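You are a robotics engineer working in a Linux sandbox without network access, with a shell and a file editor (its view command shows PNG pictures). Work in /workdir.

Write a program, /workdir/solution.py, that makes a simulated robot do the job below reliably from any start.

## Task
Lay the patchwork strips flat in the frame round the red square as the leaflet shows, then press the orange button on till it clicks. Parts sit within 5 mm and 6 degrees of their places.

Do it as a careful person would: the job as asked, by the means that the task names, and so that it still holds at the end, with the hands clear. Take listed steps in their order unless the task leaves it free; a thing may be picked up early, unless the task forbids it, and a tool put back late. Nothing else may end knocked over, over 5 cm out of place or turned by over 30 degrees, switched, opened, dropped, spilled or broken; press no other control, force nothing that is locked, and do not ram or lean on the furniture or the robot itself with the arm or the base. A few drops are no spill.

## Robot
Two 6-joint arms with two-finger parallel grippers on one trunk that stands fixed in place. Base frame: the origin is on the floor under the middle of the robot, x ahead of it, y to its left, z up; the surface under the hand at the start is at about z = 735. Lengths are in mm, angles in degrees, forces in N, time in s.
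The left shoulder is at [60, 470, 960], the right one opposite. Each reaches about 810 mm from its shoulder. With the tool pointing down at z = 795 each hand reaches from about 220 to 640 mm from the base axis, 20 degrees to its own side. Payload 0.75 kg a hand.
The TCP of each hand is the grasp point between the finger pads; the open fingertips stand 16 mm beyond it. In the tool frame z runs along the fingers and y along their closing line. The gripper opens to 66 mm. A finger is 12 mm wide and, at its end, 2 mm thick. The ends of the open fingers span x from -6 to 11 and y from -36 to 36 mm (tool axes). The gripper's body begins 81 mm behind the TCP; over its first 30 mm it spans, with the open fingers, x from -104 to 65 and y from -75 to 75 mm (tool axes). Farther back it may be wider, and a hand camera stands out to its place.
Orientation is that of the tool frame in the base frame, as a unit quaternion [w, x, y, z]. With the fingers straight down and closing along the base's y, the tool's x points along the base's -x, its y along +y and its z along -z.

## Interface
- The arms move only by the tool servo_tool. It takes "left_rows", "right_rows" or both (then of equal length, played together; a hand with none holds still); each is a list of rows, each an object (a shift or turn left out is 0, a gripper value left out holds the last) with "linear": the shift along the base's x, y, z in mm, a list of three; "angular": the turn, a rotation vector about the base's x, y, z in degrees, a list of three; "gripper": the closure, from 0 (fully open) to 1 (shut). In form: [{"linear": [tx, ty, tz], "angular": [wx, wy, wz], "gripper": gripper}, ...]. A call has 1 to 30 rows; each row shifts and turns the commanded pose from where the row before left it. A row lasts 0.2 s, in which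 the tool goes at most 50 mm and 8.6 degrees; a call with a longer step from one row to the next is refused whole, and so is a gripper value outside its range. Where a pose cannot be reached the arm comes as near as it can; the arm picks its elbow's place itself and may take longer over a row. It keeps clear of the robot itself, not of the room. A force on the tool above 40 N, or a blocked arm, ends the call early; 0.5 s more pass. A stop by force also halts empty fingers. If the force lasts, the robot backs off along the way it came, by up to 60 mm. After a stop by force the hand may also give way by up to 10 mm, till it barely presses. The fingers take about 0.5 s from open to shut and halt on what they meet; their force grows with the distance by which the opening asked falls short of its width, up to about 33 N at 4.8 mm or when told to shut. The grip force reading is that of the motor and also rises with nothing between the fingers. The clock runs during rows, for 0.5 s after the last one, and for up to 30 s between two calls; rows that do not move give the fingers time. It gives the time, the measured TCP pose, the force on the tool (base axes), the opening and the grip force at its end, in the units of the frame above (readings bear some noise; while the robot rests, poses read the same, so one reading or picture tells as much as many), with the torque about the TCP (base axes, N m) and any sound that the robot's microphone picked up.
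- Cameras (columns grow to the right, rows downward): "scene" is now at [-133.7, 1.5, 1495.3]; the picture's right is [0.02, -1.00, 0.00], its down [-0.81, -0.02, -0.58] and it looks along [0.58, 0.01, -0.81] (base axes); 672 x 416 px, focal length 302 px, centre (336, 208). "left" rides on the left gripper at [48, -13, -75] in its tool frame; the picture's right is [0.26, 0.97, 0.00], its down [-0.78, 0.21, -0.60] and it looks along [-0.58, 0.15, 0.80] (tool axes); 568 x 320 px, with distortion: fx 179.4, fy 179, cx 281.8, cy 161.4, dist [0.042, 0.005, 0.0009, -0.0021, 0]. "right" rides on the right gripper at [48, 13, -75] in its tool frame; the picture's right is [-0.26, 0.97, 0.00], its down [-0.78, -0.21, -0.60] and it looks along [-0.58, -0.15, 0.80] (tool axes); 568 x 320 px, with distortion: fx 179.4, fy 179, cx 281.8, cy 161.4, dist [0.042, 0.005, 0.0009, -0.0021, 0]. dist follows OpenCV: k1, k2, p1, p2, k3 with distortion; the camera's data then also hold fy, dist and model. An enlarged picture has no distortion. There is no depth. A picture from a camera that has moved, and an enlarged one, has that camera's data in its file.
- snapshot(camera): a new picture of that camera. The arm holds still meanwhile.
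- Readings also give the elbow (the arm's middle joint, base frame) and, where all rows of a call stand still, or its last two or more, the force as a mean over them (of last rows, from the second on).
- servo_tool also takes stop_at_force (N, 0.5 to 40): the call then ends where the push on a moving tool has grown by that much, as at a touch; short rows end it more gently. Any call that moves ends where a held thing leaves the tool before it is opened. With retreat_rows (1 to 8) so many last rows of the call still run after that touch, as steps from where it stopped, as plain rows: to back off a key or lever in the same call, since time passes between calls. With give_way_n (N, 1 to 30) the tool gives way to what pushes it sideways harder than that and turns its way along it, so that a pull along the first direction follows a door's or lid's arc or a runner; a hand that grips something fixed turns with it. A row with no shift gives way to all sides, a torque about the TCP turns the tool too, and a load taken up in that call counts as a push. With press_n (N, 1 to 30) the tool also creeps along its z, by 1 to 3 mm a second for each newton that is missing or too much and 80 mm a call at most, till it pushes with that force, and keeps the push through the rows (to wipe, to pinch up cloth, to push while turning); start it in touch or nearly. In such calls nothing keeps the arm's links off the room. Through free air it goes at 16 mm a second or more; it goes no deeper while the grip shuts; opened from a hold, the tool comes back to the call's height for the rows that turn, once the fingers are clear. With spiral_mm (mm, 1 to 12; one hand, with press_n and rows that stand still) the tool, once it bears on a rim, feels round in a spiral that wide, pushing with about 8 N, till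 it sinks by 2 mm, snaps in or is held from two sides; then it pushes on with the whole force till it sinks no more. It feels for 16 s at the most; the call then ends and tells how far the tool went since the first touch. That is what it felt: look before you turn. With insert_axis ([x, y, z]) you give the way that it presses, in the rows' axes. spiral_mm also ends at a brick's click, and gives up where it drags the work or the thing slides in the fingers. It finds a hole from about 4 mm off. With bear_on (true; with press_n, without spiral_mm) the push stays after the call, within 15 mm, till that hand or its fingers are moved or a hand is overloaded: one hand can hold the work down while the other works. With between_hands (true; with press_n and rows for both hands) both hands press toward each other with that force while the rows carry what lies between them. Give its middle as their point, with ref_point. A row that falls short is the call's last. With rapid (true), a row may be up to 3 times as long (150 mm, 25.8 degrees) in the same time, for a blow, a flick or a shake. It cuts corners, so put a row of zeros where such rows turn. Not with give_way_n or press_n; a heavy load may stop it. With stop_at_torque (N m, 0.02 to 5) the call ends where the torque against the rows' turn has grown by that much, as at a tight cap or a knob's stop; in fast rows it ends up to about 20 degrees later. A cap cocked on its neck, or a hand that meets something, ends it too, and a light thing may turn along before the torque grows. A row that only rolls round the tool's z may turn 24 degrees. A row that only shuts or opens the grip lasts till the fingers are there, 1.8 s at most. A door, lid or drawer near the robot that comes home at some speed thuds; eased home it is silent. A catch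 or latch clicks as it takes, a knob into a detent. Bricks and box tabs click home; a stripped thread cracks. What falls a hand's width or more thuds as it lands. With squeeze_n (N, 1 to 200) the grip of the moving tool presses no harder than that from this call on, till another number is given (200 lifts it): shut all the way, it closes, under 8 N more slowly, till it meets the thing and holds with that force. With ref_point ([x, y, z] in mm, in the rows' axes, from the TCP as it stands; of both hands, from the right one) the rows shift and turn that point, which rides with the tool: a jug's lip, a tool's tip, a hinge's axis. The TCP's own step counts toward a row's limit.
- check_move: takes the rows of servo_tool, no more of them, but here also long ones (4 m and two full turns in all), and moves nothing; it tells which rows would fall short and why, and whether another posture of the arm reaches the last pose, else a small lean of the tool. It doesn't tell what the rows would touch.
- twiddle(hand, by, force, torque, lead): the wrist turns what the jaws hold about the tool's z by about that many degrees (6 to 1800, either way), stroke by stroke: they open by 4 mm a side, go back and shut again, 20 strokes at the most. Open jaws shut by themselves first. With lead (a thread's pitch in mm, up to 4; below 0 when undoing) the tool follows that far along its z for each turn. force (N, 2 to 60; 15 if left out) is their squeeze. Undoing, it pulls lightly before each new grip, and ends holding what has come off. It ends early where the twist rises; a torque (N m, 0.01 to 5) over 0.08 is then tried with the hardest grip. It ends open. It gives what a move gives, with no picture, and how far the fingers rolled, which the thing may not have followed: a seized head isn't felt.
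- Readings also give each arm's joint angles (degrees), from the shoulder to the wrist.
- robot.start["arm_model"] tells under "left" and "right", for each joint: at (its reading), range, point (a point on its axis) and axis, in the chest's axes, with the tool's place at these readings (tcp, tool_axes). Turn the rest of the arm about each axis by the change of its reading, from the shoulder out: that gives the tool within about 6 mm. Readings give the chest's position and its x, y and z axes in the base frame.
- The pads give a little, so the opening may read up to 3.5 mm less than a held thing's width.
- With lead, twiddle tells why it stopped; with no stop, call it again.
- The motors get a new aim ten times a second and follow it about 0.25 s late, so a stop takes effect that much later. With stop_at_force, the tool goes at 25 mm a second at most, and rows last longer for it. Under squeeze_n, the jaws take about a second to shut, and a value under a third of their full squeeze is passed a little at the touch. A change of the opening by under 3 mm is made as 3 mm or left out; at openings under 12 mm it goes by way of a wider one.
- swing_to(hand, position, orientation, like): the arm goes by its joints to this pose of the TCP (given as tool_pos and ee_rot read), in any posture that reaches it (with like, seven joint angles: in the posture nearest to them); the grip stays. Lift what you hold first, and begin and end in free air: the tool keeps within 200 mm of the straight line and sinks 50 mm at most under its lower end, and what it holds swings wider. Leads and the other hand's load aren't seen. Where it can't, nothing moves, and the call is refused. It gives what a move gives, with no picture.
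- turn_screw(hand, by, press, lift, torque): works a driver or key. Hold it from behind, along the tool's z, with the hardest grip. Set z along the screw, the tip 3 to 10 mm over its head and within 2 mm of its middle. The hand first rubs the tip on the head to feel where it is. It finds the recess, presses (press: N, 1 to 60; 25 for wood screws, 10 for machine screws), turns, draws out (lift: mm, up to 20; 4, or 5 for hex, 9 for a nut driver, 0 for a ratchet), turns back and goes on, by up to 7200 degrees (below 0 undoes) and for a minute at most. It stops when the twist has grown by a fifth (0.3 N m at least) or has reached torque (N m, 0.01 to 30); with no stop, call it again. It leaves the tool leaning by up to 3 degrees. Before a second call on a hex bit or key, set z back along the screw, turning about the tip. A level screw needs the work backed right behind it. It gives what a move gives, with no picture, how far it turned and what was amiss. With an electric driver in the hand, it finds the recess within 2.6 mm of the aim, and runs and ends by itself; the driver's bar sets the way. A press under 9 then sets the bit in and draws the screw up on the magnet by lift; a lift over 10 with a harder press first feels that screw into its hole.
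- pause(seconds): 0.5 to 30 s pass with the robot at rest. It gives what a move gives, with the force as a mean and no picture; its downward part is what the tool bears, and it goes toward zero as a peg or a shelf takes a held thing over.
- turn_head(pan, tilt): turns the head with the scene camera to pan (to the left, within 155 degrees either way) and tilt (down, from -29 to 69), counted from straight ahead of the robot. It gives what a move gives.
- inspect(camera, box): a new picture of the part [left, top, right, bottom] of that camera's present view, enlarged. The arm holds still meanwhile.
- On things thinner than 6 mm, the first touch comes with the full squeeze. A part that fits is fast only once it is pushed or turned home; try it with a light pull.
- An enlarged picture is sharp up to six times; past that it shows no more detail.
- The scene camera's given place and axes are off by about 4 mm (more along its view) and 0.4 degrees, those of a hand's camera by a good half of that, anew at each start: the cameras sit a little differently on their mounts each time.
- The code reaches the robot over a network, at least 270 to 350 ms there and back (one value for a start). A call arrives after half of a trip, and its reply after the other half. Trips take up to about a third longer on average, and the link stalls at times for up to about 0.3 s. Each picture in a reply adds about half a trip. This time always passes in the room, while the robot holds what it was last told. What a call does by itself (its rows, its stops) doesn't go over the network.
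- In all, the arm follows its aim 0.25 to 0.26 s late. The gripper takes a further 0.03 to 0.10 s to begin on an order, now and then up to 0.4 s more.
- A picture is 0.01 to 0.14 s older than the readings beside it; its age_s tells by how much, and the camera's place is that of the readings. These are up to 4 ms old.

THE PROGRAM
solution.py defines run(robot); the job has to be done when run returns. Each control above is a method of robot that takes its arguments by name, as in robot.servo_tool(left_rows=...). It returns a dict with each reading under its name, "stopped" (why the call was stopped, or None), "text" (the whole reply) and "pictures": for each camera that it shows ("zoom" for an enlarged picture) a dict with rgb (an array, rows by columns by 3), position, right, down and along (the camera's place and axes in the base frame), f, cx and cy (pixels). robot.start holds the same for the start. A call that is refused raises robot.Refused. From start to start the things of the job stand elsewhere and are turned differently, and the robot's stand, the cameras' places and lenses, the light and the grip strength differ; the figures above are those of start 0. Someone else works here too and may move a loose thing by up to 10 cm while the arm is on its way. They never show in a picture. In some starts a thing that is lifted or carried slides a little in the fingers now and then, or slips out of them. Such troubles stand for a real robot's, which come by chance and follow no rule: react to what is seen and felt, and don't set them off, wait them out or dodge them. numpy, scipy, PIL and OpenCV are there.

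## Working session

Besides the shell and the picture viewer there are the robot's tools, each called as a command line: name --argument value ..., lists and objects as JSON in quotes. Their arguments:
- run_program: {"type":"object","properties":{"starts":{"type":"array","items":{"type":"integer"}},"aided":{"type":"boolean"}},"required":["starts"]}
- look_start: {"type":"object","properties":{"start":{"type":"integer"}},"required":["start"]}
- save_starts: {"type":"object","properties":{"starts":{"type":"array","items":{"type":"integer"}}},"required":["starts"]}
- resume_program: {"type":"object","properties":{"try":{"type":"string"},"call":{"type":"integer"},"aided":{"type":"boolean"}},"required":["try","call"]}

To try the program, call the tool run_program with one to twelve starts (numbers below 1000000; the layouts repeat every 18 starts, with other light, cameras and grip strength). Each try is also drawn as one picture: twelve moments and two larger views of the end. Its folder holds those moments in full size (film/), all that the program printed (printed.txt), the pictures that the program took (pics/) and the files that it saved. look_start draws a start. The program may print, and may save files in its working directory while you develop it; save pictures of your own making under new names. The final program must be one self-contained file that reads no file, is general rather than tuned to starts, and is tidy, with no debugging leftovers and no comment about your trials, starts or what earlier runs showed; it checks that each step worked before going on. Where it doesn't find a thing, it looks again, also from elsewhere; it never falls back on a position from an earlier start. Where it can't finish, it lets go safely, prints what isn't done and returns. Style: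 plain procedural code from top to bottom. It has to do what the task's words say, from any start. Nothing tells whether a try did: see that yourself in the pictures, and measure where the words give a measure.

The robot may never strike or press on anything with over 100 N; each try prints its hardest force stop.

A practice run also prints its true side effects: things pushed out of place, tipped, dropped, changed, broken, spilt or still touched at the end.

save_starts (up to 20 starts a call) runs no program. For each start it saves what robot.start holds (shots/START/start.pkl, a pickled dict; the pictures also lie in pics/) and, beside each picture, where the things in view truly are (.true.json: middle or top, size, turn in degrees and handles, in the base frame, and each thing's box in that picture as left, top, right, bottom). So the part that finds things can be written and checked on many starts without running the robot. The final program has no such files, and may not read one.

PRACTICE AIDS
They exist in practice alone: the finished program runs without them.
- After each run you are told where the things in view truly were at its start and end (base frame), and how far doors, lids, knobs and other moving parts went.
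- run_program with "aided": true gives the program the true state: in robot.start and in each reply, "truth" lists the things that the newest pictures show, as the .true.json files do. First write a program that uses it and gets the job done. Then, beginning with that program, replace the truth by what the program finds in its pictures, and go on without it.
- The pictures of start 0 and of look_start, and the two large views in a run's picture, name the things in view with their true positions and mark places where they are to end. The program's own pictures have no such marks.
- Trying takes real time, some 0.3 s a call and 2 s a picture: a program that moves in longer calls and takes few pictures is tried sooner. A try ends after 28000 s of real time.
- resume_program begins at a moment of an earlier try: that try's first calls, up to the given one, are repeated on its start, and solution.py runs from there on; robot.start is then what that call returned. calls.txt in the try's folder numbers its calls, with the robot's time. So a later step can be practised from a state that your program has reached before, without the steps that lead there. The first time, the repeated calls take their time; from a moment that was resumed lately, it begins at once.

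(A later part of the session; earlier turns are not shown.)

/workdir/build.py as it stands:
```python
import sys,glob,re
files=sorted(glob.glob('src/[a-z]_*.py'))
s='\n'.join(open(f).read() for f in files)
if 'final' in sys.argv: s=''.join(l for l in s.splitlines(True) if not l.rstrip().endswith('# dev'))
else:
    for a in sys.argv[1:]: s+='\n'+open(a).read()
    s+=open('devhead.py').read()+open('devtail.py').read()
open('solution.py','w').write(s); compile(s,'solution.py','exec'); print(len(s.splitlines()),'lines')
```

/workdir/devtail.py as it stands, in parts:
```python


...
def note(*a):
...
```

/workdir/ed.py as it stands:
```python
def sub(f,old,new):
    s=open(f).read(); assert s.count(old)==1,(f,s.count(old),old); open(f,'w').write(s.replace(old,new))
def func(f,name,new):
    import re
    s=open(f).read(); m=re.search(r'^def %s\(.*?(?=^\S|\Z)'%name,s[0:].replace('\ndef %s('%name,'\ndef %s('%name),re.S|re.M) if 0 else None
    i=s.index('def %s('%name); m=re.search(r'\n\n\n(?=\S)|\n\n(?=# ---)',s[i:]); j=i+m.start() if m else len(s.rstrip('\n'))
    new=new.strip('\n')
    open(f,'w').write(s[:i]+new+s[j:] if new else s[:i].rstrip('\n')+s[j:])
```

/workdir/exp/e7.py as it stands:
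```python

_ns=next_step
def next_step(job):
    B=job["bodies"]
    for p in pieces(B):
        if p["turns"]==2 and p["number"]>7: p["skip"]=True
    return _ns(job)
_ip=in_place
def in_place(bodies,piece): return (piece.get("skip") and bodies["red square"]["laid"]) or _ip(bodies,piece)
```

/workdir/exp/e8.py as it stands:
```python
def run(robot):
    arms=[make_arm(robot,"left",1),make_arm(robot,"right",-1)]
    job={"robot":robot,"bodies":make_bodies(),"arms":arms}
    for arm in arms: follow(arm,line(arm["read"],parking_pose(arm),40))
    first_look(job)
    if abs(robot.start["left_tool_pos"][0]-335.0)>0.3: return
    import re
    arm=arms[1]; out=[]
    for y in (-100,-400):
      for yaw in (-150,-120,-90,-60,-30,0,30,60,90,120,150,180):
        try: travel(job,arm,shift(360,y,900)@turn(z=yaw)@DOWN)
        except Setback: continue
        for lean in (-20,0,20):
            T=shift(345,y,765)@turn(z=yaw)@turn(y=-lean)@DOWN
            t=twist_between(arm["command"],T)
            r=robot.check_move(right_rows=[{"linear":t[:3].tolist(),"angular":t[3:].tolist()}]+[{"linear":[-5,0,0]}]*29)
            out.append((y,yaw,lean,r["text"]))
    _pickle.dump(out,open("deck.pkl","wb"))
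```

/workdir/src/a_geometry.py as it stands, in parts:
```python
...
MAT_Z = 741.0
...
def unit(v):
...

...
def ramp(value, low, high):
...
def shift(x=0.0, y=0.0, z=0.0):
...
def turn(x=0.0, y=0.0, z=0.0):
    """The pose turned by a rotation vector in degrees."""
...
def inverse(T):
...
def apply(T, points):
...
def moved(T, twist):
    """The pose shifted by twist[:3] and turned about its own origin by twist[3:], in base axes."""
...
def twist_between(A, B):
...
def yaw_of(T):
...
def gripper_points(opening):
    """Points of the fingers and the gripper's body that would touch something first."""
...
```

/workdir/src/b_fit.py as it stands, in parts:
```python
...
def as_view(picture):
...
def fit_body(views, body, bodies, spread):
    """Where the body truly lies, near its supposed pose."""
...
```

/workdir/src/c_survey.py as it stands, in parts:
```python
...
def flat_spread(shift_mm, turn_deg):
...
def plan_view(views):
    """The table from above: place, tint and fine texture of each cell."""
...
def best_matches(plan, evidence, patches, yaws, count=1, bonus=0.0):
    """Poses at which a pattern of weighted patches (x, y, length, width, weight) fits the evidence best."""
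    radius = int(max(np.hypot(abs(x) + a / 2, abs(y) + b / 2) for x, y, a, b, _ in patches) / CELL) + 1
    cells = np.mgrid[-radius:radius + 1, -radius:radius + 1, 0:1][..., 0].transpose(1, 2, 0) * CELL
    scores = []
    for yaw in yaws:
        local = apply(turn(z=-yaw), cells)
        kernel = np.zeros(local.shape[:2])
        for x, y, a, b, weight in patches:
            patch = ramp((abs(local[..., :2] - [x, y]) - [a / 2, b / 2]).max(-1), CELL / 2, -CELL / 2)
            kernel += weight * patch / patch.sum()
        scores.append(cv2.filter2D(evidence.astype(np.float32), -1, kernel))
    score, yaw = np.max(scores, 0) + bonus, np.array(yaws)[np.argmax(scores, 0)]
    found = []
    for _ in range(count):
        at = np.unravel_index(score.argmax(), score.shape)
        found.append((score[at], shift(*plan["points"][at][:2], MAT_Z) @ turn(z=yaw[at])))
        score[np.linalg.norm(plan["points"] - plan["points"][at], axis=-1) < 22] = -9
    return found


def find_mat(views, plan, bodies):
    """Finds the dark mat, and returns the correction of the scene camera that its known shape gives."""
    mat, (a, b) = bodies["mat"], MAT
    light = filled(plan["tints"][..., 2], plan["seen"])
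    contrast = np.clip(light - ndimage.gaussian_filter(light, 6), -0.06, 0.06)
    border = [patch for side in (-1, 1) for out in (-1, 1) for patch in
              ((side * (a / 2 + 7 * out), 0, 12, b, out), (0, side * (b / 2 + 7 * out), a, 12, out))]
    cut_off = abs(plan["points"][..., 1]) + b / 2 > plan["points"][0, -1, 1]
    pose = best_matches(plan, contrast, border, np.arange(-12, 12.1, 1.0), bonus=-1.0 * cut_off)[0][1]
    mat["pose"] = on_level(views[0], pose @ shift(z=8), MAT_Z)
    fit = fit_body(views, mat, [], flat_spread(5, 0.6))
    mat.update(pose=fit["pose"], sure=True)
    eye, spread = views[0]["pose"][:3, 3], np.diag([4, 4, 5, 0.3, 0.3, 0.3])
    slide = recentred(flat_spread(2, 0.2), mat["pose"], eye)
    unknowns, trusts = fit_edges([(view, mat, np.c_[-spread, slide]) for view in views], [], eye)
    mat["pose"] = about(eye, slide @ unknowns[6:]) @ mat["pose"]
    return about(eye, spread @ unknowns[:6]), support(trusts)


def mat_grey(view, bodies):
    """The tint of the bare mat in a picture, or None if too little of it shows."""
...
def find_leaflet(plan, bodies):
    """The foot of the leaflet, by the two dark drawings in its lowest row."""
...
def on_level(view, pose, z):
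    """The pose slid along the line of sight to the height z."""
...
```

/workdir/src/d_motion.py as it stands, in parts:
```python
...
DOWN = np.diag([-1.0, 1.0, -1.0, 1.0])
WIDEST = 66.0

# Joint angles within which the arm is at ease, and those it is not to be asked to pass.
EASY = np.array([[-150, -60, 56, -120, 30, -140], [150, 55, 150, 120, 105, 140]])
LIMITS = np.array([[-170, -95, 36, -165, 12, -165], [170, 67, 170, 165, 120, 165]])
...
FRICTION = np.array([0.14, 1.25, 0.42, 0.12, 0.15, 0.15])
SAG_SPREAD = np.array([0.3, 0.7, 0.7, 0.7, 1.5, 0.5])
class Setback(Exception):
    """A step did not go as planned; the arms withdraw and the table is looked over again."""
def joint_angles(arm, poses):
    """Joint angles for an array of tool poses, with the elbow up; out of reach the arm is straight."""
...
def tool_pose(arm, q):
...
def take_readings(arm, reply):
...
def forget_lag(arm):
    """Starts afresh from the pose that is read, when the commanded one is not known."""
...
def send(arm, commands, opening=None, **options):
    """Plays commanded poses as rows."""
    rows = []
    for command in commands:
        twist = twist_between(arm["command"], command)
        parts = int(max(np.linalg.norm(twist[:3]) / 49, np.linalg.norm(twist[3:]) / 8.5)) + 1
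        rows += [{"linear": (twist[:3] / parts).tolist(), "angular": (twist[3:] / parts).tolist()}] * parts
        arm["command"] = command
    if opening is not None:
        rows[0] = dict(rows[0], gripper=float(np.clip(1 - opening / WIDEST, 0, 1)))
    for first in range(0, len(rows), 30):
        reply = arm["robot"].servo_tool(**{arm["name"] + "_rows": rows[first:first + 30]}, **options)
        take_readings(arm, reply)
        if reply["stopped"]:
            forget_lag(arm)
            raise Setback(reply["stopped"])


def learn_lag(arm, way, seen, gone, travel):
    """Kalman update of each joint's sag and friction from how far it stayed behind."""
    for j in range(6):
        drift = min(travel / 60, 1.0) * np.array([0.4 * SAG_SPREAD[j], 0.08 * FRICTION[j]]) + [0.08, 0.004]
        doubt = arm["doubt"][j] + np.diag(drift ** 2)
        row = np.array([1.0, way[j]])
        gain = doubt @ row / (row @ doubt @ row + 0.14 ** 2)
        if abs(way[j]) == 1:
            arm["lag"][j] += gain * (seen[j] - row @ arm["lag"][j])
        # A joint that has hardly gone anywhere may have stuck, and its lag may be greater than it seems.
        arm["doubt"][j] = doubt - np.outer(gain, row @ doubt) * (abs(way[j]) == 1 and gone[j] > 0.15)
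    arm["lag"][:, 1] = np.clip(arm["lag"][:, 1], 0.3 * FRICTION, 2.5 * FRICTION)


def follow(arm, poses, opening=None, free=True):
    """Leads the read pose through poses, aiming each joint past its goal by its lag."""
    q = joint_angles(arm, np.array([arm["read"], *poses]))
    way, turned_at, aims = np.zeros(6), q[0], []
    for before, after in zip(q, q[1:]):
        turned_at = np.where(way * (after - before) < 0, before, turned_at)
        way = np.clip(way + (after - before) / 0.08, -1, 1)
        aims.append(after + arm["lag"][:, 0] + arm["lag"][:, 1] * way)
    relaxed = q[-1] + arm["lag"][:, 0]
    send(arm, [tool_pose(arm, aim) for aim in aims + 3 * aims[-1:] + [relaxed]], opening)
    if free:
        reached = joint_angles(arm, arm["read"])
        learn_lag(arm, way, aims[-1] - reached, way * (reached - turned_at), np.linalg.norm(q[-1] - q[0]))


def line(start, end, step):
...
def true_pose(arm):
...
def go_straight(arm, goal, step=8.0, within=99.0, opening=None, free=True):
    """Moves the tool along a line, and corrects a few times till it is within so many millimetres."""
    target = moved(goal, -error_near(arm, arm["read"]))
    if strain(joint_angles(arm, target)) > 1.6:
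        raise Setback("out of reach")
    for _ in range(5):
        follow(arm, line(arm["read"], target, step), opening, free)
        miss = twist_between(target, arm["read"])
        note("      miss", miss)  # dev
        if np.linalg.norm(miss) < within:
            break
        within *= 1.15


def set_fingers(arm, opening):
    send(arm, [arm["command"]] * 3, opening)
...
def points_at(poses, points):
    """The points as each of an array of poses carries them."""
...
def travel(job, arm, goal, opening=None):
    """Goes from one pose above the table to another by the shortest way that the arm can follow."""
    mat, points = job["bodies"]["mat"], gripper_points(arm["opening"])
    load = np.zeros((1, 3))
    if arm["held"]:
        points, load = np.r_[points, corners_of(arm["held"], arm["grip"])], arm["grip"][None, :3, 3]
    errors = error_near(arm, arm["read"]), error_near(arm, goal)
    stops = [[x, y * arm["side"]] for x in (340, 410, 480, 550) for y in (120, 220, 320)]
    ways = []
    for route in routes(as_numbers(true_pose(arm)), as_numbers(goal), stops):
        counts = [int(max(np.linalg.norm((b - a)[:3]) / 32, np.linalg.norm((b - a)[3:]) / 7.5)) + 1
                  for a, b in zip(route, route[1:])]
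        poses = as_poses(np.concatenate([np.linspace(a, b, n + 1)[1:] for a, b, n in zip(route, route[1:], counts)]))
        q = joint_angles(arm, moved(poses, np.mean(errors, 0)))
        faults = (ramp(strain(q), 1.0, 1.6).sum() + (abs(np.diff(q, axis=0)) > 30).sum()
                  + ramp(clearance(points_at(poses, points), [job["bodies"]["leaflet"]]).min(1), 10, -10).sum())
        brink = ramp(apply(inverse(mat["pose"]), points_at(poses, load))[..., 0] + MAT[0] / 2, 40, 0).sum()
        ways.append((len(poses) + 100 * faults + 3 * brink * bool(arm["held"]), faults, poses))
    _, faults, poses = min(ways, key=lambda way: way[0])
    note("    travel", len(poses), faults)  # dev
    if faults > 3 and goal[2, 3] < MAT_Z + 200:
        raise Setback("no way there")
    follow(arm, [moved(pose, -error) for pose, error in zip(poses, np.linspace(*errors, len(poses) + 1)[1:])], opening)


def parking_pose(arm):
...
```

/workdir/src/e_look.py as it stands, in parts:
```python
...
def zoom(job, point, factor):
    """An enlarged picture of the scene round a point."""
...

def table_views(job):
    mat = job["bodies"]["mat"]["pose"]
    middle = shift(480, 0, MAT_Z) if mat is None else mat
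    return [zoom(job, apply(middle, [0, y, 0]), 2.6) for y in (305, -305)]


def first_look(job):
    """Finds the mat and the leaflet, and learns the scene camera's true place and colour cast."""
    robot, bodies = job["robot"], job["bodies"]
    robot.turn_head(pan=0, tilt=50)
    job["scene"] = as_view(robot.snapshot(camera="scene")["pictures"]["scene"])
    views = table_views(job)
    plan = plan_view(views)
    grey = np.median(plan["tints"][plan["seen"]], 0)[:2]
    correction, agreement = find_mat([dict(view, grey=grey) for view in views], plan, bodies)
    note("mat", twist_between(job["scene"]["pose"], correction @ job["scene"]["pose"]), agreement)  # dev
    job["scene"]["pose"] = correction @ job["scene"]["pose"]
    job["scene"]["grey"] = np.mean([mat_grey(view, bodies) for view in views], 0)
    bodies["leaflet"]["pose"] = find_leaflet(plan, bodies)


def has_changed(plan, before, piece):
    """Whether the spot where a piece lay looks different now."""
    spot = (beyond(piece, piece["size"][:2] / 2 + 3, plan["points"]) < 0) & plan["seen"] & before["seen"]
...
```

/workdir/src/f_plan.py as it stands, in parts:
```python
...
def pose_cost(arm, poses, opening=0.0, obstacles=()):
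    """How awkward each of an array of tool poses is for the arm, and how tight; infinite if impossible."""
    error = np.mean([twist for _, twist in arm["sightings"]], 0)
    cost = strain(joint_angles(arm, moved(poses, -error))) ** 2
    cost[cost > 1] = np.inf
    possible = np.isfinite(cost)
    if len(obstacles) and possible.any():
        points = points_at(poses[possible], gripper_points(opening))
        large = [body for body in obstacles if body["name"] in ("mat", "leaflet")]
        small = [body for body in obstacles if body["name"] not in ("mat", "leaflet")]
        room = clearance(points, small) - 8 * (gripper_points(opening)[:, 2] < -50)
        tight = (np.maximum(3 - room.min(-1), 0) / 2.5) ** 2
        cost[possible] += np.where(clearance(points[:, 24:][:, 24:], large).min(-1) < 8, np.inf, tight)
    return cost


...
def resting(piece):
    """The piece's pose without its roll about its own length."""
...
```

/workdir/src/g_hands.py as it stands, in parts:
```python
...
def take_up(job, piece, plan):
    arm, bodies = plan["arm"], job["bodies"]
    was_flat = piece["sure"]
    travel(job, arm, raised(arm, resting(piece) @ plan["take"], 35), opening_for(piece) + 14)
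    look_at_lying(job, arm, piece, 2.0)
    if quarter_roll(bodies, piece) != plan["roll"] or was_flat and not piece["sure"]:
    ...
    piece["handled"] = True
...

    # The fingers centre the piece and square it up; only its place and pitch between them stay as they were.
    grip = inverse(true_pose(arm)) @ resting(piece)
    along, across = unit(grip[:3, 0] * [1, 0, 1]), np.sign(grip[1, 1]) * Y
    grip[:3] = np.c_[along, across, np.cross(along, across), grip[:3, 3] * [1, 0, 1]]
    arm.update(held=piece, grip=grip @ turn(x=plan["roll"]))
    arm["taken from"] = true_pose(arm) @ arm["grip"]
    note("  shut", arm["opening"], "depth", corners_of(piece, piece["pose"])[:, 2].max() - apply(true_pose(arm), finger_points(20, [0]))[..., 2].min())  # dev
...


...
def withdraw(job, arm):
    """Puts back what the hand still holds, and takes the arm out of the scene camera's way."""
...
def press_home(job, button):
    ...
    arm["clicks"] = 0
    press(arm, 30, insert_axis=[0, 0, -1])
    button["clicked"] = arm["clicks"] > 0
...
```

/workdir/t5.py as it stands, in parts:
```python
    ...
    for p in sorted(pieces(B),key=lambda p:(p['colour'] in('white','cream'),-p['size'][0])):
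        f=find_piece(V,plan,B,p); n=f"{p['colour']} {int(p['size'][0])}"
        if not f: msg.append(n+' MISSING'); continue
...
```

```bash
cd /workdir && python3 - <<'EOF'
from ed import *
A,B,C,D,E,F,G,H=['src/'+n+'.py' for n in 'a_geometry b_fit c_survey d_motion e_look f_plan g_hands h_task'.split()]
func(D,'send','''
def send(arm, commands, opening=None):
    """Plays commanded poses as rows; false if the arm could not follow them all."""
    rows, followed = [], True
    for command in commands:
        twist = twist_between(arm["command"], command)
        parts = int(max(np.linalg.norm(twist[:3]) / 49, np.linalg.norm(twist[3:]) / 8.5)) + 1
        rows += [{"linear": (twist[:3] / parts).tolist(), "angular": (twist[3:] / parts).tolist()}] * parts
        arm["command"] = command
    if opening is not None:
        rows[0] = dict(rows[0], gripper=float(np.clip(1 - opening / WIDEST, 0, 1)))
    for first in range(0, len(rows), 30):
        reply = arm["robot"].servo_tool(**{arm["name"] + "_rows": rows[first:first + 30]})
        take_readings(arm, reply)
        if reply["stopped"] or "out of reach" in reply["text"]:
            note("SHORT", [line[50:170] for line in reply["text"].splitlines() if "reach" in line])  # dev
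            forget_lag(arm)
            if reply["stopped"]:
                raise Setback(reply["stopped"])
            return False
    return True


def press(arm, force, **options):
    """Presses straight down with so many newtons, and tells whether something clicked."""
    reply = arm["robot"].servo_tool(**{arm["name"] + "_rows": [{}] * 12}, press_n=force, insert_axis=[0, 0, -1],
                                    **options)
    note("PRESS", [line for line in reply["text"].splitlines() if not line.startswith(("left_", "right_", "chest", "head", "clock"))])  # dev
    take_readings(arm, reply)
    forget_lag(arm)
''')
sub(D,'rows, followed = [], True','rows = []')
func(G,'press','')
sub(D,'''    send(arm, [tool_pose(arm, aim) for aim in aims + 3 * aims[-1:] + [relaxed]], opening)
    if free:
''','''    if send(arm, [tool_pose(arm, aim) for aim in aims + 3 * aims[-1:] + [relaxed]], opening) and free:
''')
sub(D,'''    arm["lag"][:, 1] = np.clip(arm["lag"][:, 1], 0.3 * FRICTION, 2.5 * FRICTION)
''','''    arm["lag"] = np.clip(arm["lag"], np.c_[-3 * SAG_SPREAD, 0.3 * FRICTION], np.c_[3 * SAG_SPREAD, 2.5 * FRICTION])
''')
func(D,'strain','''
def strain(arm, poses):
    """How near an array of poses takes the joints to their limits or the gripper to the trunk: 0 at ease, 1 there."""
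    joints = (joint_angles(arm, poses)[..., None, :] - EASY) / (LIMITS - EASY)
    worst = np.maximum(joints.max((-1, -2)), 0)
    near = poses[..., 0, 3] < TRUNK[0] + 170
    room = (points_at(poses[near], gripper_points(0)[48:80])[..., ::2] - TRUNK).max(-1).min(-1)
    worst[near] = np.maximum(worst[near], 1 - room / 15)
    return worst
''')
sub(D,'WIDEST = 66.0\n','WIDEST = 66.0\nTRUNK = np.array([178.0, 880.0])    # the gripper has to stay ahead of this x or above this z\n')
sub(D,'if strain(joint_angles(arm, target)) > 1.6:','if strain(arm, target[None])[0] > 1.6:')
sub(D,'''        if np.linalg.norm(miss) < within:
            break
        within *= 1.15
''','''        if np.linalg.norm(miss) < within:
            return
        within *= 1.15
    if np.linalg.norm(miss) > 8:
        raise Setback("the hand does not get where it should")
''')
sub(D,'''        q = joint_angles(arm, moved(poses, np.mean(errors, 0)))
        faults = (ramp(strain(q), 1.0, 1.6).sum() + (abs(np.diff(q, axis=0)) > 30).sum()
''','''        reads = moved(poses, -np.mean(errors, 0))
        faults = (ramp(strain(arm, reads), 1.0, 1.6).sum() + (abs(np.diff(joint_angles(arm, reads), axis=0)) > 30).sum()
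''')
sub(F,'strain(joint_angles(arm, moved(poses, -error))) ** 2','strain(arm, moved(poses, -error)) ** 2')
sub(G,'''    grip = inverse(true_pose(arm)) @ resting(piece)
    along, across = unit(grip[:3, 0] * [1, 0, 1]), np.sign(grip[1, 1]) * Y
    grip[:3] = np.c_[along, across, np.cross(along, across), grip[:3, 3] * [1, 0, 1]]
    arm.update(held=piece, grip=grip @ turn(x=plan["roll"]))
''','''    spin = turn(z=yaw_of(plan["take"] @ turn(z=90)) - 90)
    grip = inverse(true_pose(arm)) @ resting(piece) @ spin
    along = unit(grip[:3, 0] * [1, 0, 1])
    grip[:3] = np.c_[along, Y, np.cross(along, Y), grip[:3, 3] * [1, 0, 1]]
    arm.update(held=piece, grip=grip @ inverse(spin) @ turn(x=plan["roll"]))
''')
sub(C,'cv2.filter2D(evidence.astype(np.float32), -1, kernel)','cv2.filter2D(evidence.astype(np.float32), -1, kernel, borderType=cv2.BORDER_CONSTANT)')
sub(C,'''    pose = best_matches(plan, contrast, border, np.arange(-12, 12.1, 1.0), bonus=-1.0 * cut_off)[0][1]
    mat["pose"] = on_level(views[0], pose @ shift(z=8), MAT_Z)
    fit = fit_body(views, mat, [], flat_spread(5, 0.6))
    mat.update(pose=fit["pose"], sure=True)
''','''    fits = [fit_body(views, dict(mat, pose=on_level(views[0], pose @ shift(z=8), MAT_Z)), [], flat_spread(5, 0.6))
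            for _, pose in best_matches(plan, contrast * plan["seen"], border, np.arange(-12, 12.1, 1.0), 5)]
    mat.update(pose=max(fits, key=lambda fit: fit["support"])["pose"], sure=True)
''')
sub(C,'''    cut_off = abs(plan["points"][..., 1]) + b / 2 > plan["points"][0, -1, 1]
''','')
func(E,'table_views','''
def table_views(job):
    return [zoom(job, apply(job["bodies"]["mat"]["pose"], [0, y, 0]), 2.6) for y in (305, -305)]
''')
func(E,'first_look','''
def first_look(job):
    """Finds the mat and the leaflet, and learns the scene camera's true place and colour cast."""
    robot, bodies = job["robot"], job["bodies"]
    robot.turn_head(pan=0, tilt=50)
    scene = job["scene"] = as_view(robot.snapshot(camera="scene")["pictures"]["scene"])
    views = [zoom(job, np.array([440, y, MAT_Z]), 2.2) for y in (300, -300)]
    plan = plan_view(views)
    grey = np.median(plan["tints"][plan["seen"]], 0)[:2]
    correction, agreement = find_mat([dict(view, grey=grey) for view in views], plan, bodies)
    note("mat", twist_between(scene["pose"], correction @ scene["pose"]), agreement)  # dev
    if agreement < 0.5:
        raise Setback("the mat is not to be seen")
    scene["pose"] = correction @ scene["pose"]
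    scene["grey"] = np.mean([mat_grey(view, bodies) for view in views], 0)
    bodies["leaflet"]["pose"] = find_leaflet(plan, bodies)
''')
sub(H,'''    for arm in arms:
        follow(arm, line(arm["read"], parking_pose(arm), 40))
    first_look(job)

''','')
sub(H,'''        try:
            for arm in arms:
                withdraw(job, arm)
''','''        try:
            if bodies["leaflet"]["pose"] is None:
                for arm in arms:
                    follow(arm, line(arm["read"], parking_pose(arm), 40))
                first_look(job)
            for arm in arms:
                withdraw(job, arm)
''')
EOF
sed -i 's/find_piece(V,plan,B,p)/find_piece(V,plan,B,p,located(B))/' t5.py; python3 t5.py 2>&1 | cut -c1-150; python3 build.py exp/e7.py
```

```text
0 0.50 [-3.7  0.5 -2.4 -0.  -0.3 -0.1] [-35.23  -0.15] 16s
1 0.78 [-3.  -0.1 -1.2  0.  -0.2 -0. ] [-35.44  -0.36] 17s
2 0.61 [-6.9 -0.6 -2.1  0.1 -0.5 -0.1] [-34.85  -1.74] 17s
      cream 180 d[-2.  0.  0.] tilt 0/0 True sup 0.91 sc 0.75 [0.85 1.07 1.25]
3 0.76 [-3.6 -3.8  1.4  0.2 -0.2 -0.1] [-35.38  -1.67] 18s
      cream 180 d[-2.  1.  0.] tilt 0/0 True sup 0.92 sc 0.59 [0.81 0.99 1.18]
4 0.75 [-10.7   0.8   4.    0.1  -0.3   0.1] [-35.8   -0.66] 19s
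5 0.82 [ 2.6  0.4 -4.7 -0.1 -0.  -0.1] [-35.69   0.71] 18s
      green 100 d[-7.  2.  1.] tilt 18/22 False sup 0.65 sc 0.97 [1.05]
      orange 26 MISSING
      white 140 d[-1. -3.  0.] tilt 0/0 True sup 0.75 sc 0.76 [0.79 0.96 1.1 ]
6 0.63 [-1.   0.4 -2.7 -0.  -0.2 -0. ] [-34.9    1.07] 19s
7 0.69 [-5.1  1.  -1.2 -0.  -0.3 -0.1] [-34.73  -1.25] 18s
      blue 140 d[-6. -0.  3.] tilt 11/90 False sup 0.74 sc 0.96 [1.19]
8 0.70 [-2.9 -0.5 -5.5  0.1 -0.4  0. ] [-34.21  -0.4 ] 19s
9 0.78 [ 0.4 -2.4  3.   0.1  0.1  0. ] [-35.45  -1.25] 18s
10 0.66 [-4.5  1.6 -2.2 -0.1 -0.3 -0.1] [-34.85  -0.74] 14s
      green 100 d[ 1. -1.  1.] tilt 9/90 False sup 0.56 sc 0.96 [0.97]
11 0.67 [-4.8  0.6 -0.3 -0.  -0.2  0. ] [-34.91   1.47] 18s
      cream 180 d[-5.  1.  3.] tilt 2/0 False sup 0.58 sc 0.57 [0.53 0.6  0.69]
12 0.84 [-2.9  1.1  0.7  0.  -0.2 -0. ] [-35.25  -0.19] 17s
13 0.74 [-2.  -0.1 -0.3  0.  -0.1 -0. ] [-34.1   -0.54] 17s
14 0.75 [-10.   -3.7   3.4   0.1  -0.3   0. ] [-35.64  -0.59] 14s
15 0.63 [ 0.7 -0.8 -3.7 -0.  -0.1 -0.1] [-35.5   -0.88] 20s
16 0.69 [-0.7  0.6 -4.6  0.  -0.2  0. ] [-35.47  -0.5 ] 16s
      cream 180 d[-1.  0.  0.] tilt 0/0 True sup 0.90 sc 0.69 [0.77 0.99 1.19]
17 0.81 [-1.2 -0.8  0.3  0.  -0.1  0. ] [-35.46  -1.1 ] 18s
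      pink 60 d[-0. -0. -0.] tilt 7/90 False sup 0.71 sc 0.96 [1.1]
1729 lines
```

```bash
cd /workdir && sed -i 's/    if agreement < 0.5:/    if agreement < 0.3:/' src/e_look.py && python3 build.py exp/e7.py && cat > show.sh <<'EOF'
#!/bin/bash
# key lines of a run
grep -E "${2:-PLAN|SETBACK|AFTER|PUSH|PRESS|SHORT|SLIDE|weak|STOPPED}" $1/notes.txt | cut -c1-${3:-190}
EOF
chmod +x show.sh
```

```text
1729 lines
```

run_program --starts '[0,5]' --aided true

```text
start 0: the program crashed; ended at 263 s after 130 calls; force stops 0; side effects: lc hearth is still touched; picture: runs/013_start0/film.png
truly, at the start (base frame, mm): patchwork frame middle [510.0, -10.0, 755.0], turned -90.0 degrees; red centre square middle [357.0, -85.0, 749.0], turned 89.0 degrees; yellow patchwork strip middle [349.0, -11.0, 749.0], turned -87.0 degrees; pink patchwork strip middle [303.0, -164.0, 749.0], turned 90.0 degrees; teal patchwork strip middle [623.0, 420.0, 749.0], turned -1.0 degrees; blue patchwork strip middle [658.0, 303.0, 749.0], turned 104.0 degrees; cream patchwork strip middle [312.0, -267.0, 749.0], turned -88.0 degrees; yellow patchwork strip middle [557.0, 375.0, 749.0], turned 99.0 degrees; green patchwork strip middle [508.0, -446.0, 749.0], turned 122.0 degrees; purple patchwork strip middle [513.0, -220.0, 749.0], turned -88.0 degrees; pink patchwork strip middle [430.0, 431.0, 749.0], turned -93.0 degrees; white patchwork strip middle [358.0, -230.0, 749.0], turned -90.0 degrees; blue patchwork strip middle [612.0, 324.0, 749.0], turned -90.0 degrees; teal patchwork strip middle [546.0, 220.0, 749.0], turned -90.0 degrees; yellow patchwork strip middle [425.0, -420.0, 749.0], turned 80.0 degrees; cream patchwork strip middle [487.0,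 304.0, 749.0], turned -89.0 degrees
truly, at the end (base frame, mm): patchwork frame middle [420.0, -10.0, 755.0], turned -90.0 degrees; red centre square middle [420.0, -8.0, 777.0], turned 0.0 degrees; yellow patchwork strip middle [409.0, -261.0, 749.0], turned -95.0 degrees; pink patchwork strip middle [303.0, -164.0, 749.0], turned 90.0 degrees; teal patchwork strip middle [623.0, 420.0, 749.0], turned -1.0 degrees; blue patchwork strip middle [658.0, 303.0, 748.0], turned 104.0 degrees; cream patchwork strip middle [312.0, -267.0, 749.0], turned -88.0 degrees; yellow patchwork strip middle [557.0, 375.0, 749.0], turned 99.0 degrees; green patchwork strip middle [508.0, -446.0, 749.0], turned 122.0 degrees; purple patchwork strip middle [513.0, -220.0, 749.0], turned -88.0 degrees; pink patchwork strip middle [430.0, 431.0, 749.0], turned -93.0 degrees; white patchwork strip middle [357.0, -230.0, 749.0], turned -90.0 degrees; blue patchwork strip middle [612.0, 324.0, 749.0], turned -90.0 degrees; teal patchwork strip middle [546.0, 220.0, 749.0], turned -90.0 degrees; yellow patchwork strip middle [425.0, -420.0, 749.0], turned 80.0 degrees; cream patchwork strip middle [487.0, 304.0, 749.0], turned -89.0 degrees
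Looking again: the orange button is not where it should be
calls 130 real 218 cpu 40
Traceback (most recent call last):
  File "solution.py", line 1727, in run
    try: _run(BOT)
         ~~~~^^^^^
  File "solution.py", line 1630, in run
    busy, setbacks = next_step(job), 0
                     ~~~~~~~~~^^^^^
  File "solution.py", line 1650, in next_step
    return _ns(job)
  File "solution.py", line 1601, in next_step
    move_piece(job, body, goal, [])
    ~~~~~~~~~~^^^^^^^^^^^^^^^^^^^^^
  File "solution.py", line 1471, in move_piece
    fit_on_pin(job, piece, plan)
    ~~~~~~~~~~^^^^^^^^^^^^^^^^^^
  File "solution.py", line 1425, in fit_on_pin
    press(arm, 5 if piece["ring"] == 0 else 26, spiral_mm=5, insert_axis=[0, 0, -1])
    ~~~~~^^^^^^^^^^^^^^^^^^^^^^^^^^^^^^^^^^^^^^^^^^^^^^^^^^^^^^^^^^^^^^^^^^^^^^^^^^^
  File "solution.py", line 725, in press
    reply = arm["robot"].servo_tool(**{arm["name"] + "_rows": [{}] * 12}, press_n=force, insert_axis=[0, 0, -1],
TypeError: <run_path>._Proxy.__getattr__.<locals>.call() got multiple values for keyword argument 'insert_axis'

start 5: the program crashed; ended at 234 s after 115 calls; force stops 0; side effects: lc hearth is still touched; picture: runs/013_start5/film.png
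truly, at the start (base frame, mm): patchwork frame middle [461.0, -52.0, 755.0], turned -89.0 degrees; red centre square middle [295.0, -114.0, 749.0], turned -77.0 degrees; yellow patchwork strip middle [286.0, -11.0, 749.0], turned -130.0 degrees; pink patchwork strip middle [358.0, -212.0, 749.0], turned 156.0 degrees; teal patchwork strip middle [506.0, 347.0, 749.0], turned 177.0 degrees; blue patchwork strip middle [557.0, 139.0, 749.0], turned -87.0 degrees; cream patchwork strip middle [327.0, -375.0, 749.0], turned 125.0 degrees; yellow patchwork strip middle [304.0, 355.0, 749.0], turned -155.0 degrees; green patchwork strip middle [351.0, -512.0, 746.0], turned 171.0 degrees; purple patchwork strip middle [466.0, -262.0, 749.0], turned -87.0 degrees; pink patchwork strip middle [300.0, 156.0, 749.0], turned -89.0 degrees; white patchwork strip middle [280.0, -221.0, 749.0], turned -70.0 degrees; blue patchwork strip middle [559.0, 283.0, 749.0], turned -89.0 degrees; teal patchwork strip middle [494.0, 178.0, 749.0], turned -89.0 degrees; yellow patchwork strip middle [420.0, -372.0, 749.0], turned 85.0 degrees; cream patchwork strip middle [417.0, 369.0, 749.0], turned 98.0 degrees
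truly, at the end (base frame, mm): patchwork frame middle [414.0, -54.0, 755.0], turned -90.0 degrees; red centre square middle [418.0, -54.0, 779.0], turned 90.0 degrees; yellow patchwork strip middle [366.0, -277.0, 749.0], turned -178.0 degrees; pink patchwork strip middle [358.0, -212.0, 749.0], turned 156.0 degrees; teal patchwork strip middle [506.0, 347.0, 749.0], turned 177.0 degrees; blue patchwork strip middle [557.0, 139.0, 749.0], turned -87.0 degrees; cream patchwork strip middle [327.0, -375.0, 749.0], turned 125.0 degrees; yellow patchwork strip middle [304.0, 355.0, 749.0], turned -155.0 degrees; green patchwork strip middle [351.0, -512.0, 746.0], turned 171.0 degrees; purple patchwork strip middle [466.0, -262.0, 749.0], turned -87.0 degrees; pink patchwork strip middle [300.0, 156.0, 749.0], turned -89.0 degrees; white patchwork strip middle [280.0, -221.0, 749.0], turned -70.0 degrees; blue patchwork strip middle [559.0, 283.0, 749.0], turned -89.0 degrees; teal patchwork strip middle [494.0, 178.0, 749.0], turned -89.0 degrees; yellow patchwork strip middle [420.0, -372.0, 749.0], turned 85.0 degrees; cream patchwork strip middle [417.0, 369.0, 749.0], turned 98.0 degrees
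calls 115 real 193 cpu 34
Traceback (most recent call last):
  File "solution.py", line 1727, in run
    try: _run(BOT)
         ~~~~^^^^^
  File "solution.py", line 1630, in run
    busy, setbacks = next_step(job), 0
                     ~~~~~~~~~^^^^^
  File "solution.py", line 1650, in next_step
    return _ns(job)
  File "solution.py", line 1601, in next_step
    move_piece(job, body, goal, [])
    ~~~~~~~~~~^^^^^^^^^^^^^^^^^^^^^
  File "solution.py", line 1471, in move_piece
    fit_on_pin(job, piece, plan)
    ~~~~~~~~~~^^^^^^^^^^^^^^^^^^
  File "solution.py", line 1425, in fit_on_pin
    press(arm, 5 if piece["ring"] == 0 else 26, spiral_mm=5, insert_axis=[0, 0, -1])
    ~~~~~^^^^^^^^^^^^^^^^^^^^^^^^^^^^^^^^^^^^^^^^^^^^^^^^^^^^^^^^^^^^^^^^^^^^^^^^^^^
  File "solution.py", line 725, in press
    reply = arm["robot"].servo_tool(**{arm["name"] + "_rows": [{}] * 12}, press_n=force, insert_axis=[0, 0, -1],
TypeError: <run_path>._Proxy.__getattr__.<locals>.call() got multiple values for keyword argument 'insert_axis'
```

```bash
cd /workdir && sed -i 's/, spiral_mm=5, insert_axis=\[0, 0, -1\])/, spiral_mm=5)/; s/press(arm, 30, insert_axis=\[0, 0, -1\])/press(arm, 30)/' src/g_hands.py && sed -i 's/if p\["turns"\]==2 and p\["number"\]>7:/if p["turns"]==2 and p["number"]>7 and abs(BOT.start["left_tool_pos"][0]-335.0)>0.3:/' exp/e7.py && python3 build.py exp/e7.py
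```

```text
1729 lines
```

run_program --starts '[0,5]' --aided true

```text
start 0: the program ran to its end; ended at 2276 s after 1106 calls; force stops 0; side effects: none; picture: runs/014_start0/film.png
truly, at the start (base frame, mm): patchwork frame middle [510.0, -10.0, 755.0], turned -90.0 degrees; red centre square middle [357.0, -85.0, 749.0], turned 89.0 degrees; yellow patchwork strip middle [349.0, -11.0, 749.0], turned -87.0 degrees; pink patchwork strip middle [303.0, -164.0, 749.0], turned 90.0 degrees; teal patchwork strip middle [623.0, 420.0, 749.0], turned -1.0 degrees; blue patchwork strip middle [658.0, 303.0, 749.0], turned 104.0 degrees; cream patchwork strip middle [312.0, -267.0, 749.0], turned -88.0 degrees; yellow patchwork strip middle [557.0, 375.0, 749.0], turned 99.0 degrees; green patchwork strip middle [508.0, -446.0, 749.0], turned 122.0 degrees; purple patchwork strip middle [513.0, -220.0, 749.0], turned -88.0 degrees; pink patchwork strip middle [430.0, 431.0, 749.0], turned -93.0 degrees; white patchwork strip middle [358.0, -230.0, 749.0], turned -90.0 degrees; blue patchwork strip middle [612.0, 324.0, 749.0], turned -90.0 degrees; teal patchwork strip middle [546.0, 220.0, 749.0], turned -90.0 degrees; yellow patchwork strip middle [425.0, -420.0, 749.0], turned 80.0 degrees; cream patchwork strip middle [487.0, 304.0, 749.0], turned -89.0 degrees
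truly, at the end (base frame, mm): patchwork frame middle [417.0, -8.0, 755.0], turned -90.0 degrees; red centre square middle [417.0, -9.0, 756.0], turned 90.0 degrees; yellow patchwork strip middle [446.0, -9.0, 756.0], turned -90.0 degrees; pink patchwork strip middle [425.0, -39.0, 756.0], turned 179.0 degrees; teal patchwork strip middle [386.0, -19.0, 756.0], turned -91.0 degrees; blue patchwork strip middle [416.0, 21.0, 756.0], turned 180.0 degrees; cream patchwork strip middle [466.0, -10.0, 756.0], turned 90.0 degrees; yellow patchwork strip middle [425.0, -59.0, 758.0], turned 179.0 degrees; green patchwork strip middle [365.0, -17.0, 756.0], turned -91.0 degrees; purple patchwork strip middle [416.0, 42.0, 756.0], turned 179.0 degrees; pink patchwork strip middle [486.0, -8.0, 756.0], turned -90.0 degrees; white patchwork strip middle [426.0, -77.0, 756.0], turned -1.0 degrees; blue patchwork strip middle [346.0, -16.0, 756.0], turned -90.0 degrees; teal patchwork strip middle [416.0, 63.0, 756.0], turned -1.0 degrees; yellow patchwork strip middle [507.0, -8.0, 756.0], turned 90.0 degrees; cream patchwork strip middle [426.0, -97.0, 756.0], turned -1.0 degrees
Looking again: the hand does not get where it should
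Looking again: the hand does not get where it should
Looking again: the hand does not get where it should
Looking again: the hand does not get where it should
Looking again: the hand does not get where it should
Looking again: the hand does not get where it should
Looking again: the hand does not get where it should
Looking again: the hand does not get where it should
Looking again: the hand does not get where it should
Looking again: the hand does not get where it should
Looking again: the hand does not get where it should
Looking again: the hand does not get where it should
Looking again: the hand does not get where it should
Not done. Not in place: purple 180 mm strip, green 200 mm strip, orange button
calls 1106 real 1780 cpu 227

start 5: the program ran to its end; ended at 1475 s after 711 calls; force stops 0; side effects: none; picture: runs/014_start5/film.png
truly, at the start (base frame, mm): patchwork frame middle [461.0, -52.0, 755.0], turned -89.0 degrees; red centre square middle [295.0, -114.0, 749.0], turned -77.0 degrees; yellow patchwork strip middle [286.0, -11.0, 749.0], turned -130.0 degrees; pink patchwork strip middle [358.0, -212.0, 749.0], turned 156.0 degrees; teal patchwork strip middle [506.0, 347.0, 749.0], turned 177.0 degrees; blue patchwork strip middle [557.0, 139.0, 749.0], turned -87.0 degrees; cream patchwork strip middle [327.0, -375.0, 749.0], turned 125.0 degrees; yellow patchwork strip middle [304.0, 355.0, 749.0], turned -155.0 degrees; green patchwork strip middle [351.0, -512.0, 746.0], turned 171.0 degrees; purple patchwork strip middle [466.0, -262.0, 749.0], turned -87.0 degrees; pink patchwork strip middle [300.0, 156.0, 749.0], turned -89.0 degrees; white patchwork strip middle [280.0, -221.0, 749.0], turned -70.0 degrees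; blue patchwork strip middle [559.0, 283.0, 749.0], turned -89.0 degrees; teal patchwork strip middle [494.0, 178.0, 749.0], turned -89.0 degrees; yellow patchwork strip middle [420.0, -372.0, 749.0], turned 85.0 degrees; cream patchwork strip middle [417.0, 369.0, 749.0], turned 98.0 degrees
truly, at the end (base frame, mm): patchwork frame middle [426.0, -55.0, 755.0], turned -90.0 degrees; red centre square middle [427.0, -55.0, 756.0], turned 89.0 degrees; yellow patchwork strip middle [459.0, -56.0, 756.0], turned 90.0 degrees; pink patchwork strip middle [434.0, -85.0, 756.0], turned 180.0 degrees; teal patchwork strip middle [394.0, -66.0, 756.0], turned -91.0 degrees; blue patchwork strip middle [431.0, -25.0, 756.0], turned 0.0 degrees; cream patchwork strip middle [363.0, -333.0, 749.0], turned 119.0 degrees; yellow patchwork strip middle [304.0, 355.0, 749.0], turned -155.0 degrees; green patchwork strip middle [351.0, -512.0, 746.0], turned 171.0 degrees; purple patchwork strip middle [466.0, -262.0, 749.0], turned -87.0 degrees; pink patchwork strip middle [300.0, 156.0, 749.0], turned -89.0 degrees; white patchwork strip middle [280.0, -221.0, 749.0], turned -70.0 degrees; blue patchwork strip middle [559.0, 283.0, 749.0], turned -89.0 degrees; teal patchwork strip middle [494.0, 178.0, 749.0], turned -89.0 degrees; yellow patchwork strip middle [420.0, -372.0, 749.0], turned 85.0 degrees; cream patchwork strip middle [417.0, 369.0, 749.0], turned 98.0 degrees
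Looking again: the hand does not get where it should
Looking again: the hand does not get where it should
Looking again: the hand does not get where it should
Looking again: the hand does not get where it should
Looking again: the hand does not get where it should
Looking again: the hand does not get where it should
Looking again: the hand does not get where it should
Looking again: the hand does not get where it should
Looking again: the orange button lies otherwise than it seemed
Looking again: the hand does not get where it should
Looking again: the hand does not get where it should
Looking again: the hand does not get where it should
Looking again: the hand does not get where it should
Looking again: the hand does not get where it should
Looking again: the hand does not get where it should
Not done: the button has not clicked.
calls 711 real 1112 cpu 118
```

```bash
cd /workdir && ./show.sh runs/014_start0 "" 150 | uniq -f1 | head -70; echo; ./show.sh runs/014_start5 "" 260| head -40
```

```text
33 PLAN red square right mat cost 3.75 direct inf grip [ -4.6 180.    7. ] slant 0 roll 0 [ 418.7 -188.5]
54 PLAN yellow 40 mm strip right mat cost 3.85 direct inf grip [ -4.6 180.    7. ] slant 0 roll 0 [ 414.8 -261.6]
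76 PLAN orange button left mat cost 3.78 direct inf grip [  2.3 -60.    7. ] slant 0 roll 0 [344.1 153.3]
96 SLIDE -92.02
114 PLAN red square right frame cost -0.03 direct -0.03 grip [4.6 0.  7. ] slant 0 roll 0 [413.3  -8.9]
136 STOPPED stopped in row 12 (right hand): it sank and bears again, or is held from two sides; the commanded pose is now the measured one
136 PRESS ["right joints allow a turn about the tool's z of: [40.0, -310.0]", 'the right tool went since the first touch: [-0.1, 0.4, -18.7]', 'stoppe
141 AFTER red square True [-0.   0.4 -0.3  0. ]
146 PLAN yellow 40 mm strip right frame cost 0.02 direct 0.02 grip [ 6.1  0.  14. ] slant 0 roll 0 [444.   -7.8]
174 AFTER yellow 40 mm strip True [ 1.7  0.2 -0.1  0. ]
179 PLAN pink 60 mm strip right frame cost -0.03 direct -0.03 grip [4.6 0.  7. ] slant 0 roll 0 [423.8 -37.7]
207 AFTER pink 60 mm strip True [-0.2 -1.   1.   0. ]
212 PLAN teal 60 mm strip left frame cost 0.18 direct 0.18 grip [ 1.4  0.  -7. ] slant 0 roll 0 [384.  -17.3]
241 AFTER teal 60 mm strip True [ 1.1  0.2 -0.2  0. ]
246 PLAN blue 80 mm strip left mat cost 4.59 direct inf grip [ 7.5  0.  21. ] slant -8 roll 0 [393.1 321.8]
268 PLAN blue 80 mm strip left frame cost -0.03 direct -0.03 grip [ -4.6 180.    7. ] slant 0 roll 0 [415.   22.5]
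296 AFTER blue 80 mm strip True [ 1.   1.4 -1.3  0. ]
301 PLAN cream 80 mm strip right frame cost 0.12 direct 0.12 grip [18.1  0.  14. ] slant 0 roll 0 [464.9  -7.8]
328 AFTER cream 80 mm strip True [-1.1  0.3 -0.1  0. ]
333 PLAN yellow 100 mm strip left frame cost 0.94 direct 0.94 grip [20.8  0.  28. ] slant 0 roll 0 [423.5 -58.1]
366 AFTER yellow 100 mm strip True [-4.4  0.1  0.2  0. ]
371   weak red square 0.4 0.15
371   weak yellow 100 mm strip 0.65 1.45
371 PLAN green 100 mm strip right mat cost 3.27 direct inf grip [4.6 0.  7. ] slant 0 roll 0 [ 514.  -398.7]
391   weak yellow 100 mm strip 0.66 1.45
391 PLAN green 100 mm strip right frame cost -0.03 direct -0.03 grip [4.6 0.  7. ] slant 0 roll 0 [363.7 -17.9]
418 AFTER green 100 mm strip True [ 1.1  0.5 -0.3  0. ]
423   weak yellow 100 mm strip 0.77 1.51
423 PLAN purple 120 mm strip right frame cost 0.37 direct 0.37 grip [-19.5 180.   21. ] slant 0 roll 0 [414.   41.9]
441 SETBACK the hand does not get where it should
451   weak yellow 100 mm strip 0.83 1.51
451 PLAN purple 120 mm strip right frame cost 0.37 direct 0.37 grip [-19.5 180.   21. ] slant 0 roll 0 [414.   41.9]
490 AFTER purple 120 mm strip True [ 2.3  1.7 -1.6  0. ]
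495   weak yellow 100 mm strip 0.83 1.67
495 PLAN pink 120 mm strip left mat cost 3.9 direct inf grip [ -4.6 180.    7. ] slant 0 roll 0 [388.4 357.4]
515   weak yellow 100 mm strip 0.83 1.67
515 PLAN pink 120 mm strip left frame cost 0.51 direct 0.51 grip [20.8  0.  28. ] slant 0 roll 0 [483.8  -8.5]
547 AFTER pink 120 mm strip True [-0.9 -0.2  0.2  0. ]
552   weak yellow 100 mm strip 0.79 1.74
552 PLAN white 140 mm strip right frame cost -0.03 direct -0.03 grip [4.6 0.  7. ] slant 0 roll 0 [423.4 -78.2]
575 SETBACK the hand does not get where it should
584   weak yellow 100 mm strip 0.72 1.99
584 PLAN white 140 mm strip right frame cost -0.03 direct -0.03 grip [4.6 0.  7. ] slant 0 roll 0 [423.5 -78.1]
609 AFTER white 140 mm strip True [ 1.6  0.  -0.   0. ]
614 PLAN blue 140 mm strip left frame cost 0.07 direct 0.07 grip [ 6.1  0.  14. ] slant 0 roll 0 [343.7 -17.8]
642 AFTER blue 140 mm strip True [ 1.2  0.3 -0.2  0. ]
647   weak yellow 100 mm strip 0.86 0.73
647 PLAN teal 160 mm strip left frame cost -0.03 direct -0.03 grip [4.6 0.  7. ] slant 0 roll 0 [414.   61.9]
675 AFTER teal 160 mm strip True [-0.7  0.9 -0.8  0. ]
680 PLAN yellow 160 mm strip right frame cost 0.45 direct 0.45 grip [-19.5 180.   21. ] slant 0 roll 0 [503.7  -8.6]
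712 AFTER yellow 160 mm strip True [ 0.1  0.8 -0.7  0. ]
717   weak yellow 100 mm strip 0.86 0.9
717 PLAN cream 180 mm strip left mat cost 8.15 direct inf grip [ 54.5 180.  -42. ] slant 0 roll 0 [ 364.3 -223. ]
738   weak yellow 100 mm strip 0.86 0.88
738 PLAN cream 180 mm strip right frame cost -0.03 direct -0.03 grip [4.6 0.  7. ] slant 0 roll 0 [423.3 -98.1]
764 AFTER cream 180 mm strip True [-1.1  1.1 -1.   0. ]
769   weak yellow 100 mm strip 0.84 0.85
769 PLAN purple 180 mm strip right mat cost 3.78 direct inf grip [-19.5 180.   21. ] slant 0 roll 0 [ 565.1 -294.1]
793   weak yellow 100 mm strip 0.84 0.86
793 PLAN purple 180 mm strip right frame cost -0.03 direct -0.03 grip [4.6 0.  7. ] slant 0 roll 0 [323.7 -17.6]
811 SETBACK the hand does not get where it should
820   weak yellow 100 mm strip 0.85 0.85
820 PLAN purple 180 mm strip right frame cost -0.03 direct -0.03 grip [4.6 0.  7. ] slant 0 roll 0 [323.7 -17.6]
839 SETBACK the hand does not get where it should
848   weak yellow 100 mm strip 0.84 0.85
848 PLAN purple 180 mm strip right frame cost -0.03 direct -0.03 grip [4.6 0.  7. ] slant 0 roll 0 [323.7 -17.6]
866 SETBACK the hand does not get where it should
875   weak yellow 100 mm strip 0.84 0.85
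875 PLAN purple 180 mm strip right frame cost -0.03 direct -0.03 grip [4.6 0.  7. ] slant 0 roll 0 [323.7 -17.6]
894 SETBACK the hand does not get where it should

33 PLAN red square right mat cost 4.14 direct inf grip [4.6 0.  7. ] slant 0 roll 0 [ 552.  -222.2]
58 PLAN yellow 40 mm strip right mat cost 3.93 direct inf grip [4.6 0.  7. ] slant 0 roll 0 [ 372.  -283.2]
79 SLIDE -46.99
98 PLAN red square right frame cost -0.03 direct -0.03 grip [ 0. 90.  7.] slant 0 roll 0 [419.2 -52.1]
122 STOPPED stopped in row 12 (right hand): it sank and bears again, or is held from two sides; the commanded pose is now the measured one
122 PRESS ["right joints allow a turn about the tool's z of: [290.0, -60.0]", 'the right tool went since the first touch: [-7.1, -1.8, -4.0]', 'stopped in row 12 (right hand): it sank and bears again, or is held from two sides; the commanded pose is now the me
127 AFTER red square True [ 0.3 -0.5  0.8  0. ]
132 PLAN yellow 40 mm strip right frame cost 0.01 direct 0.01 grip [12.6  0.   7. ] slant 0 roll 0 [448.4 -51.9]
167 AFTER yellow 40 mm strip True [ 2.3 -3.   3.1  0. ]
172 PLAN pink 60 mm strip right frame cost -0.03 direct -0.03 grip [4.6 0.  7. ] slant 0 roll 0 [428.  -81.6]
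199 AFTER pink 60 mm strip True [-0.2  0.1  0.   0. ]
204 PLAN teal 60 mm strip left frame cost 0.14 direct 0.14 grip [-18.1 180.   14. ] slant 0 roll 0 [388.3 -61. ]
237 AFTER teal 60 mm strip False [ 3.8  0.4 -0.3  0. ]
242 PUSH teal 60 mm strip 0 [ 4.4  0.2 -0.1  0. ]
250 SETBACK the hand does not get where it should
255 PUSH teal 60 mm strip 0 [ 4.4  0.1 -0.   0. ]
263 SETBACK the hand does not get where it should
268 PUSH teal 60 mm strip 0 [ 4.4  0.1 -0.   0. ]
276 SETBACK the hand does not get where it should
281 PLAN teal 60 mm strip left frame cost 6.04 direct 6.04 grip [-9.2  0.  28. ] slant 0 roll 0 [392.8 -62.2]
314 AFTER teal 60 mm strip True [ 0.5 -1.5  1.8  0. ]
319 PUSH pink 60 mm strip 0 [7.2 0.8 0.1 0. ]
335 AFTER pink 60 mm strip False [ 0.  -5.5  5.7  0. ]
340 PUSH pink 60 mm strip 2 [-0.3 -5.3  5.5  0. ]
355 AFTER pink 60 mm strip True [-0.6  3.  -3.   0. ]
360 PLAN blue 80 mm strip left frame cost 0.28 direct 0.28 grip [ 7.5  0.  21. ] slant 0 roll 0 [424.7 -22.6]
396 SETBACK the hand does not get where it should
406 PLAN blue 80 mm strip left frame cost 0.27 direct 0.27 grip [ 7.5  0.  21. ] slant 0 roll 0 [424.7 -22.6]
440 SETBACK the hand does not get where it should
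450 PUSH teal 60 mm strip 2 [ 3.7 -6.3  6.6  0. ]
464 AFTER teal 60 mm strip True [ 2.9  0.5 -0.4  0. ]
469 PLAN blue 80 mm strip left frame cost 0.26 direct 0.26 grip [ 7.5  0.  21. ] slant 0 roll 0 [424.7 -22.6]
505 AFTER blue 80 mm strip True [ 0.   2.7 -2.6  0. ]
510 PLAN orange button left frame cost 0.25 direct 0.25 grip [  6.5 -30.   21. ] slant 0 roll 0 [425.2 -56.7]
537 STOPPED stopped in row 12 (left hand): it sank and bears again, or is held from two sides; the commanded pose is now the measured one
537 PRESS ["left joints allow a turn about the tool's z of: [30.0, -310.0]", 'the left tool went since the first touch: [2.4, 0.3, -6.4]', 'stopped in row 12 (left hand): it sank and bears again, or is held from two sides; the commanded pose is now the measure
542 AFTER orange button True [-5.   4.3 -4.3  0. ]
556 SETBACK the hand does not get where it should
569 SETBACK the hand does not get where it should
582 SETBACK the hand does not get where it should
```

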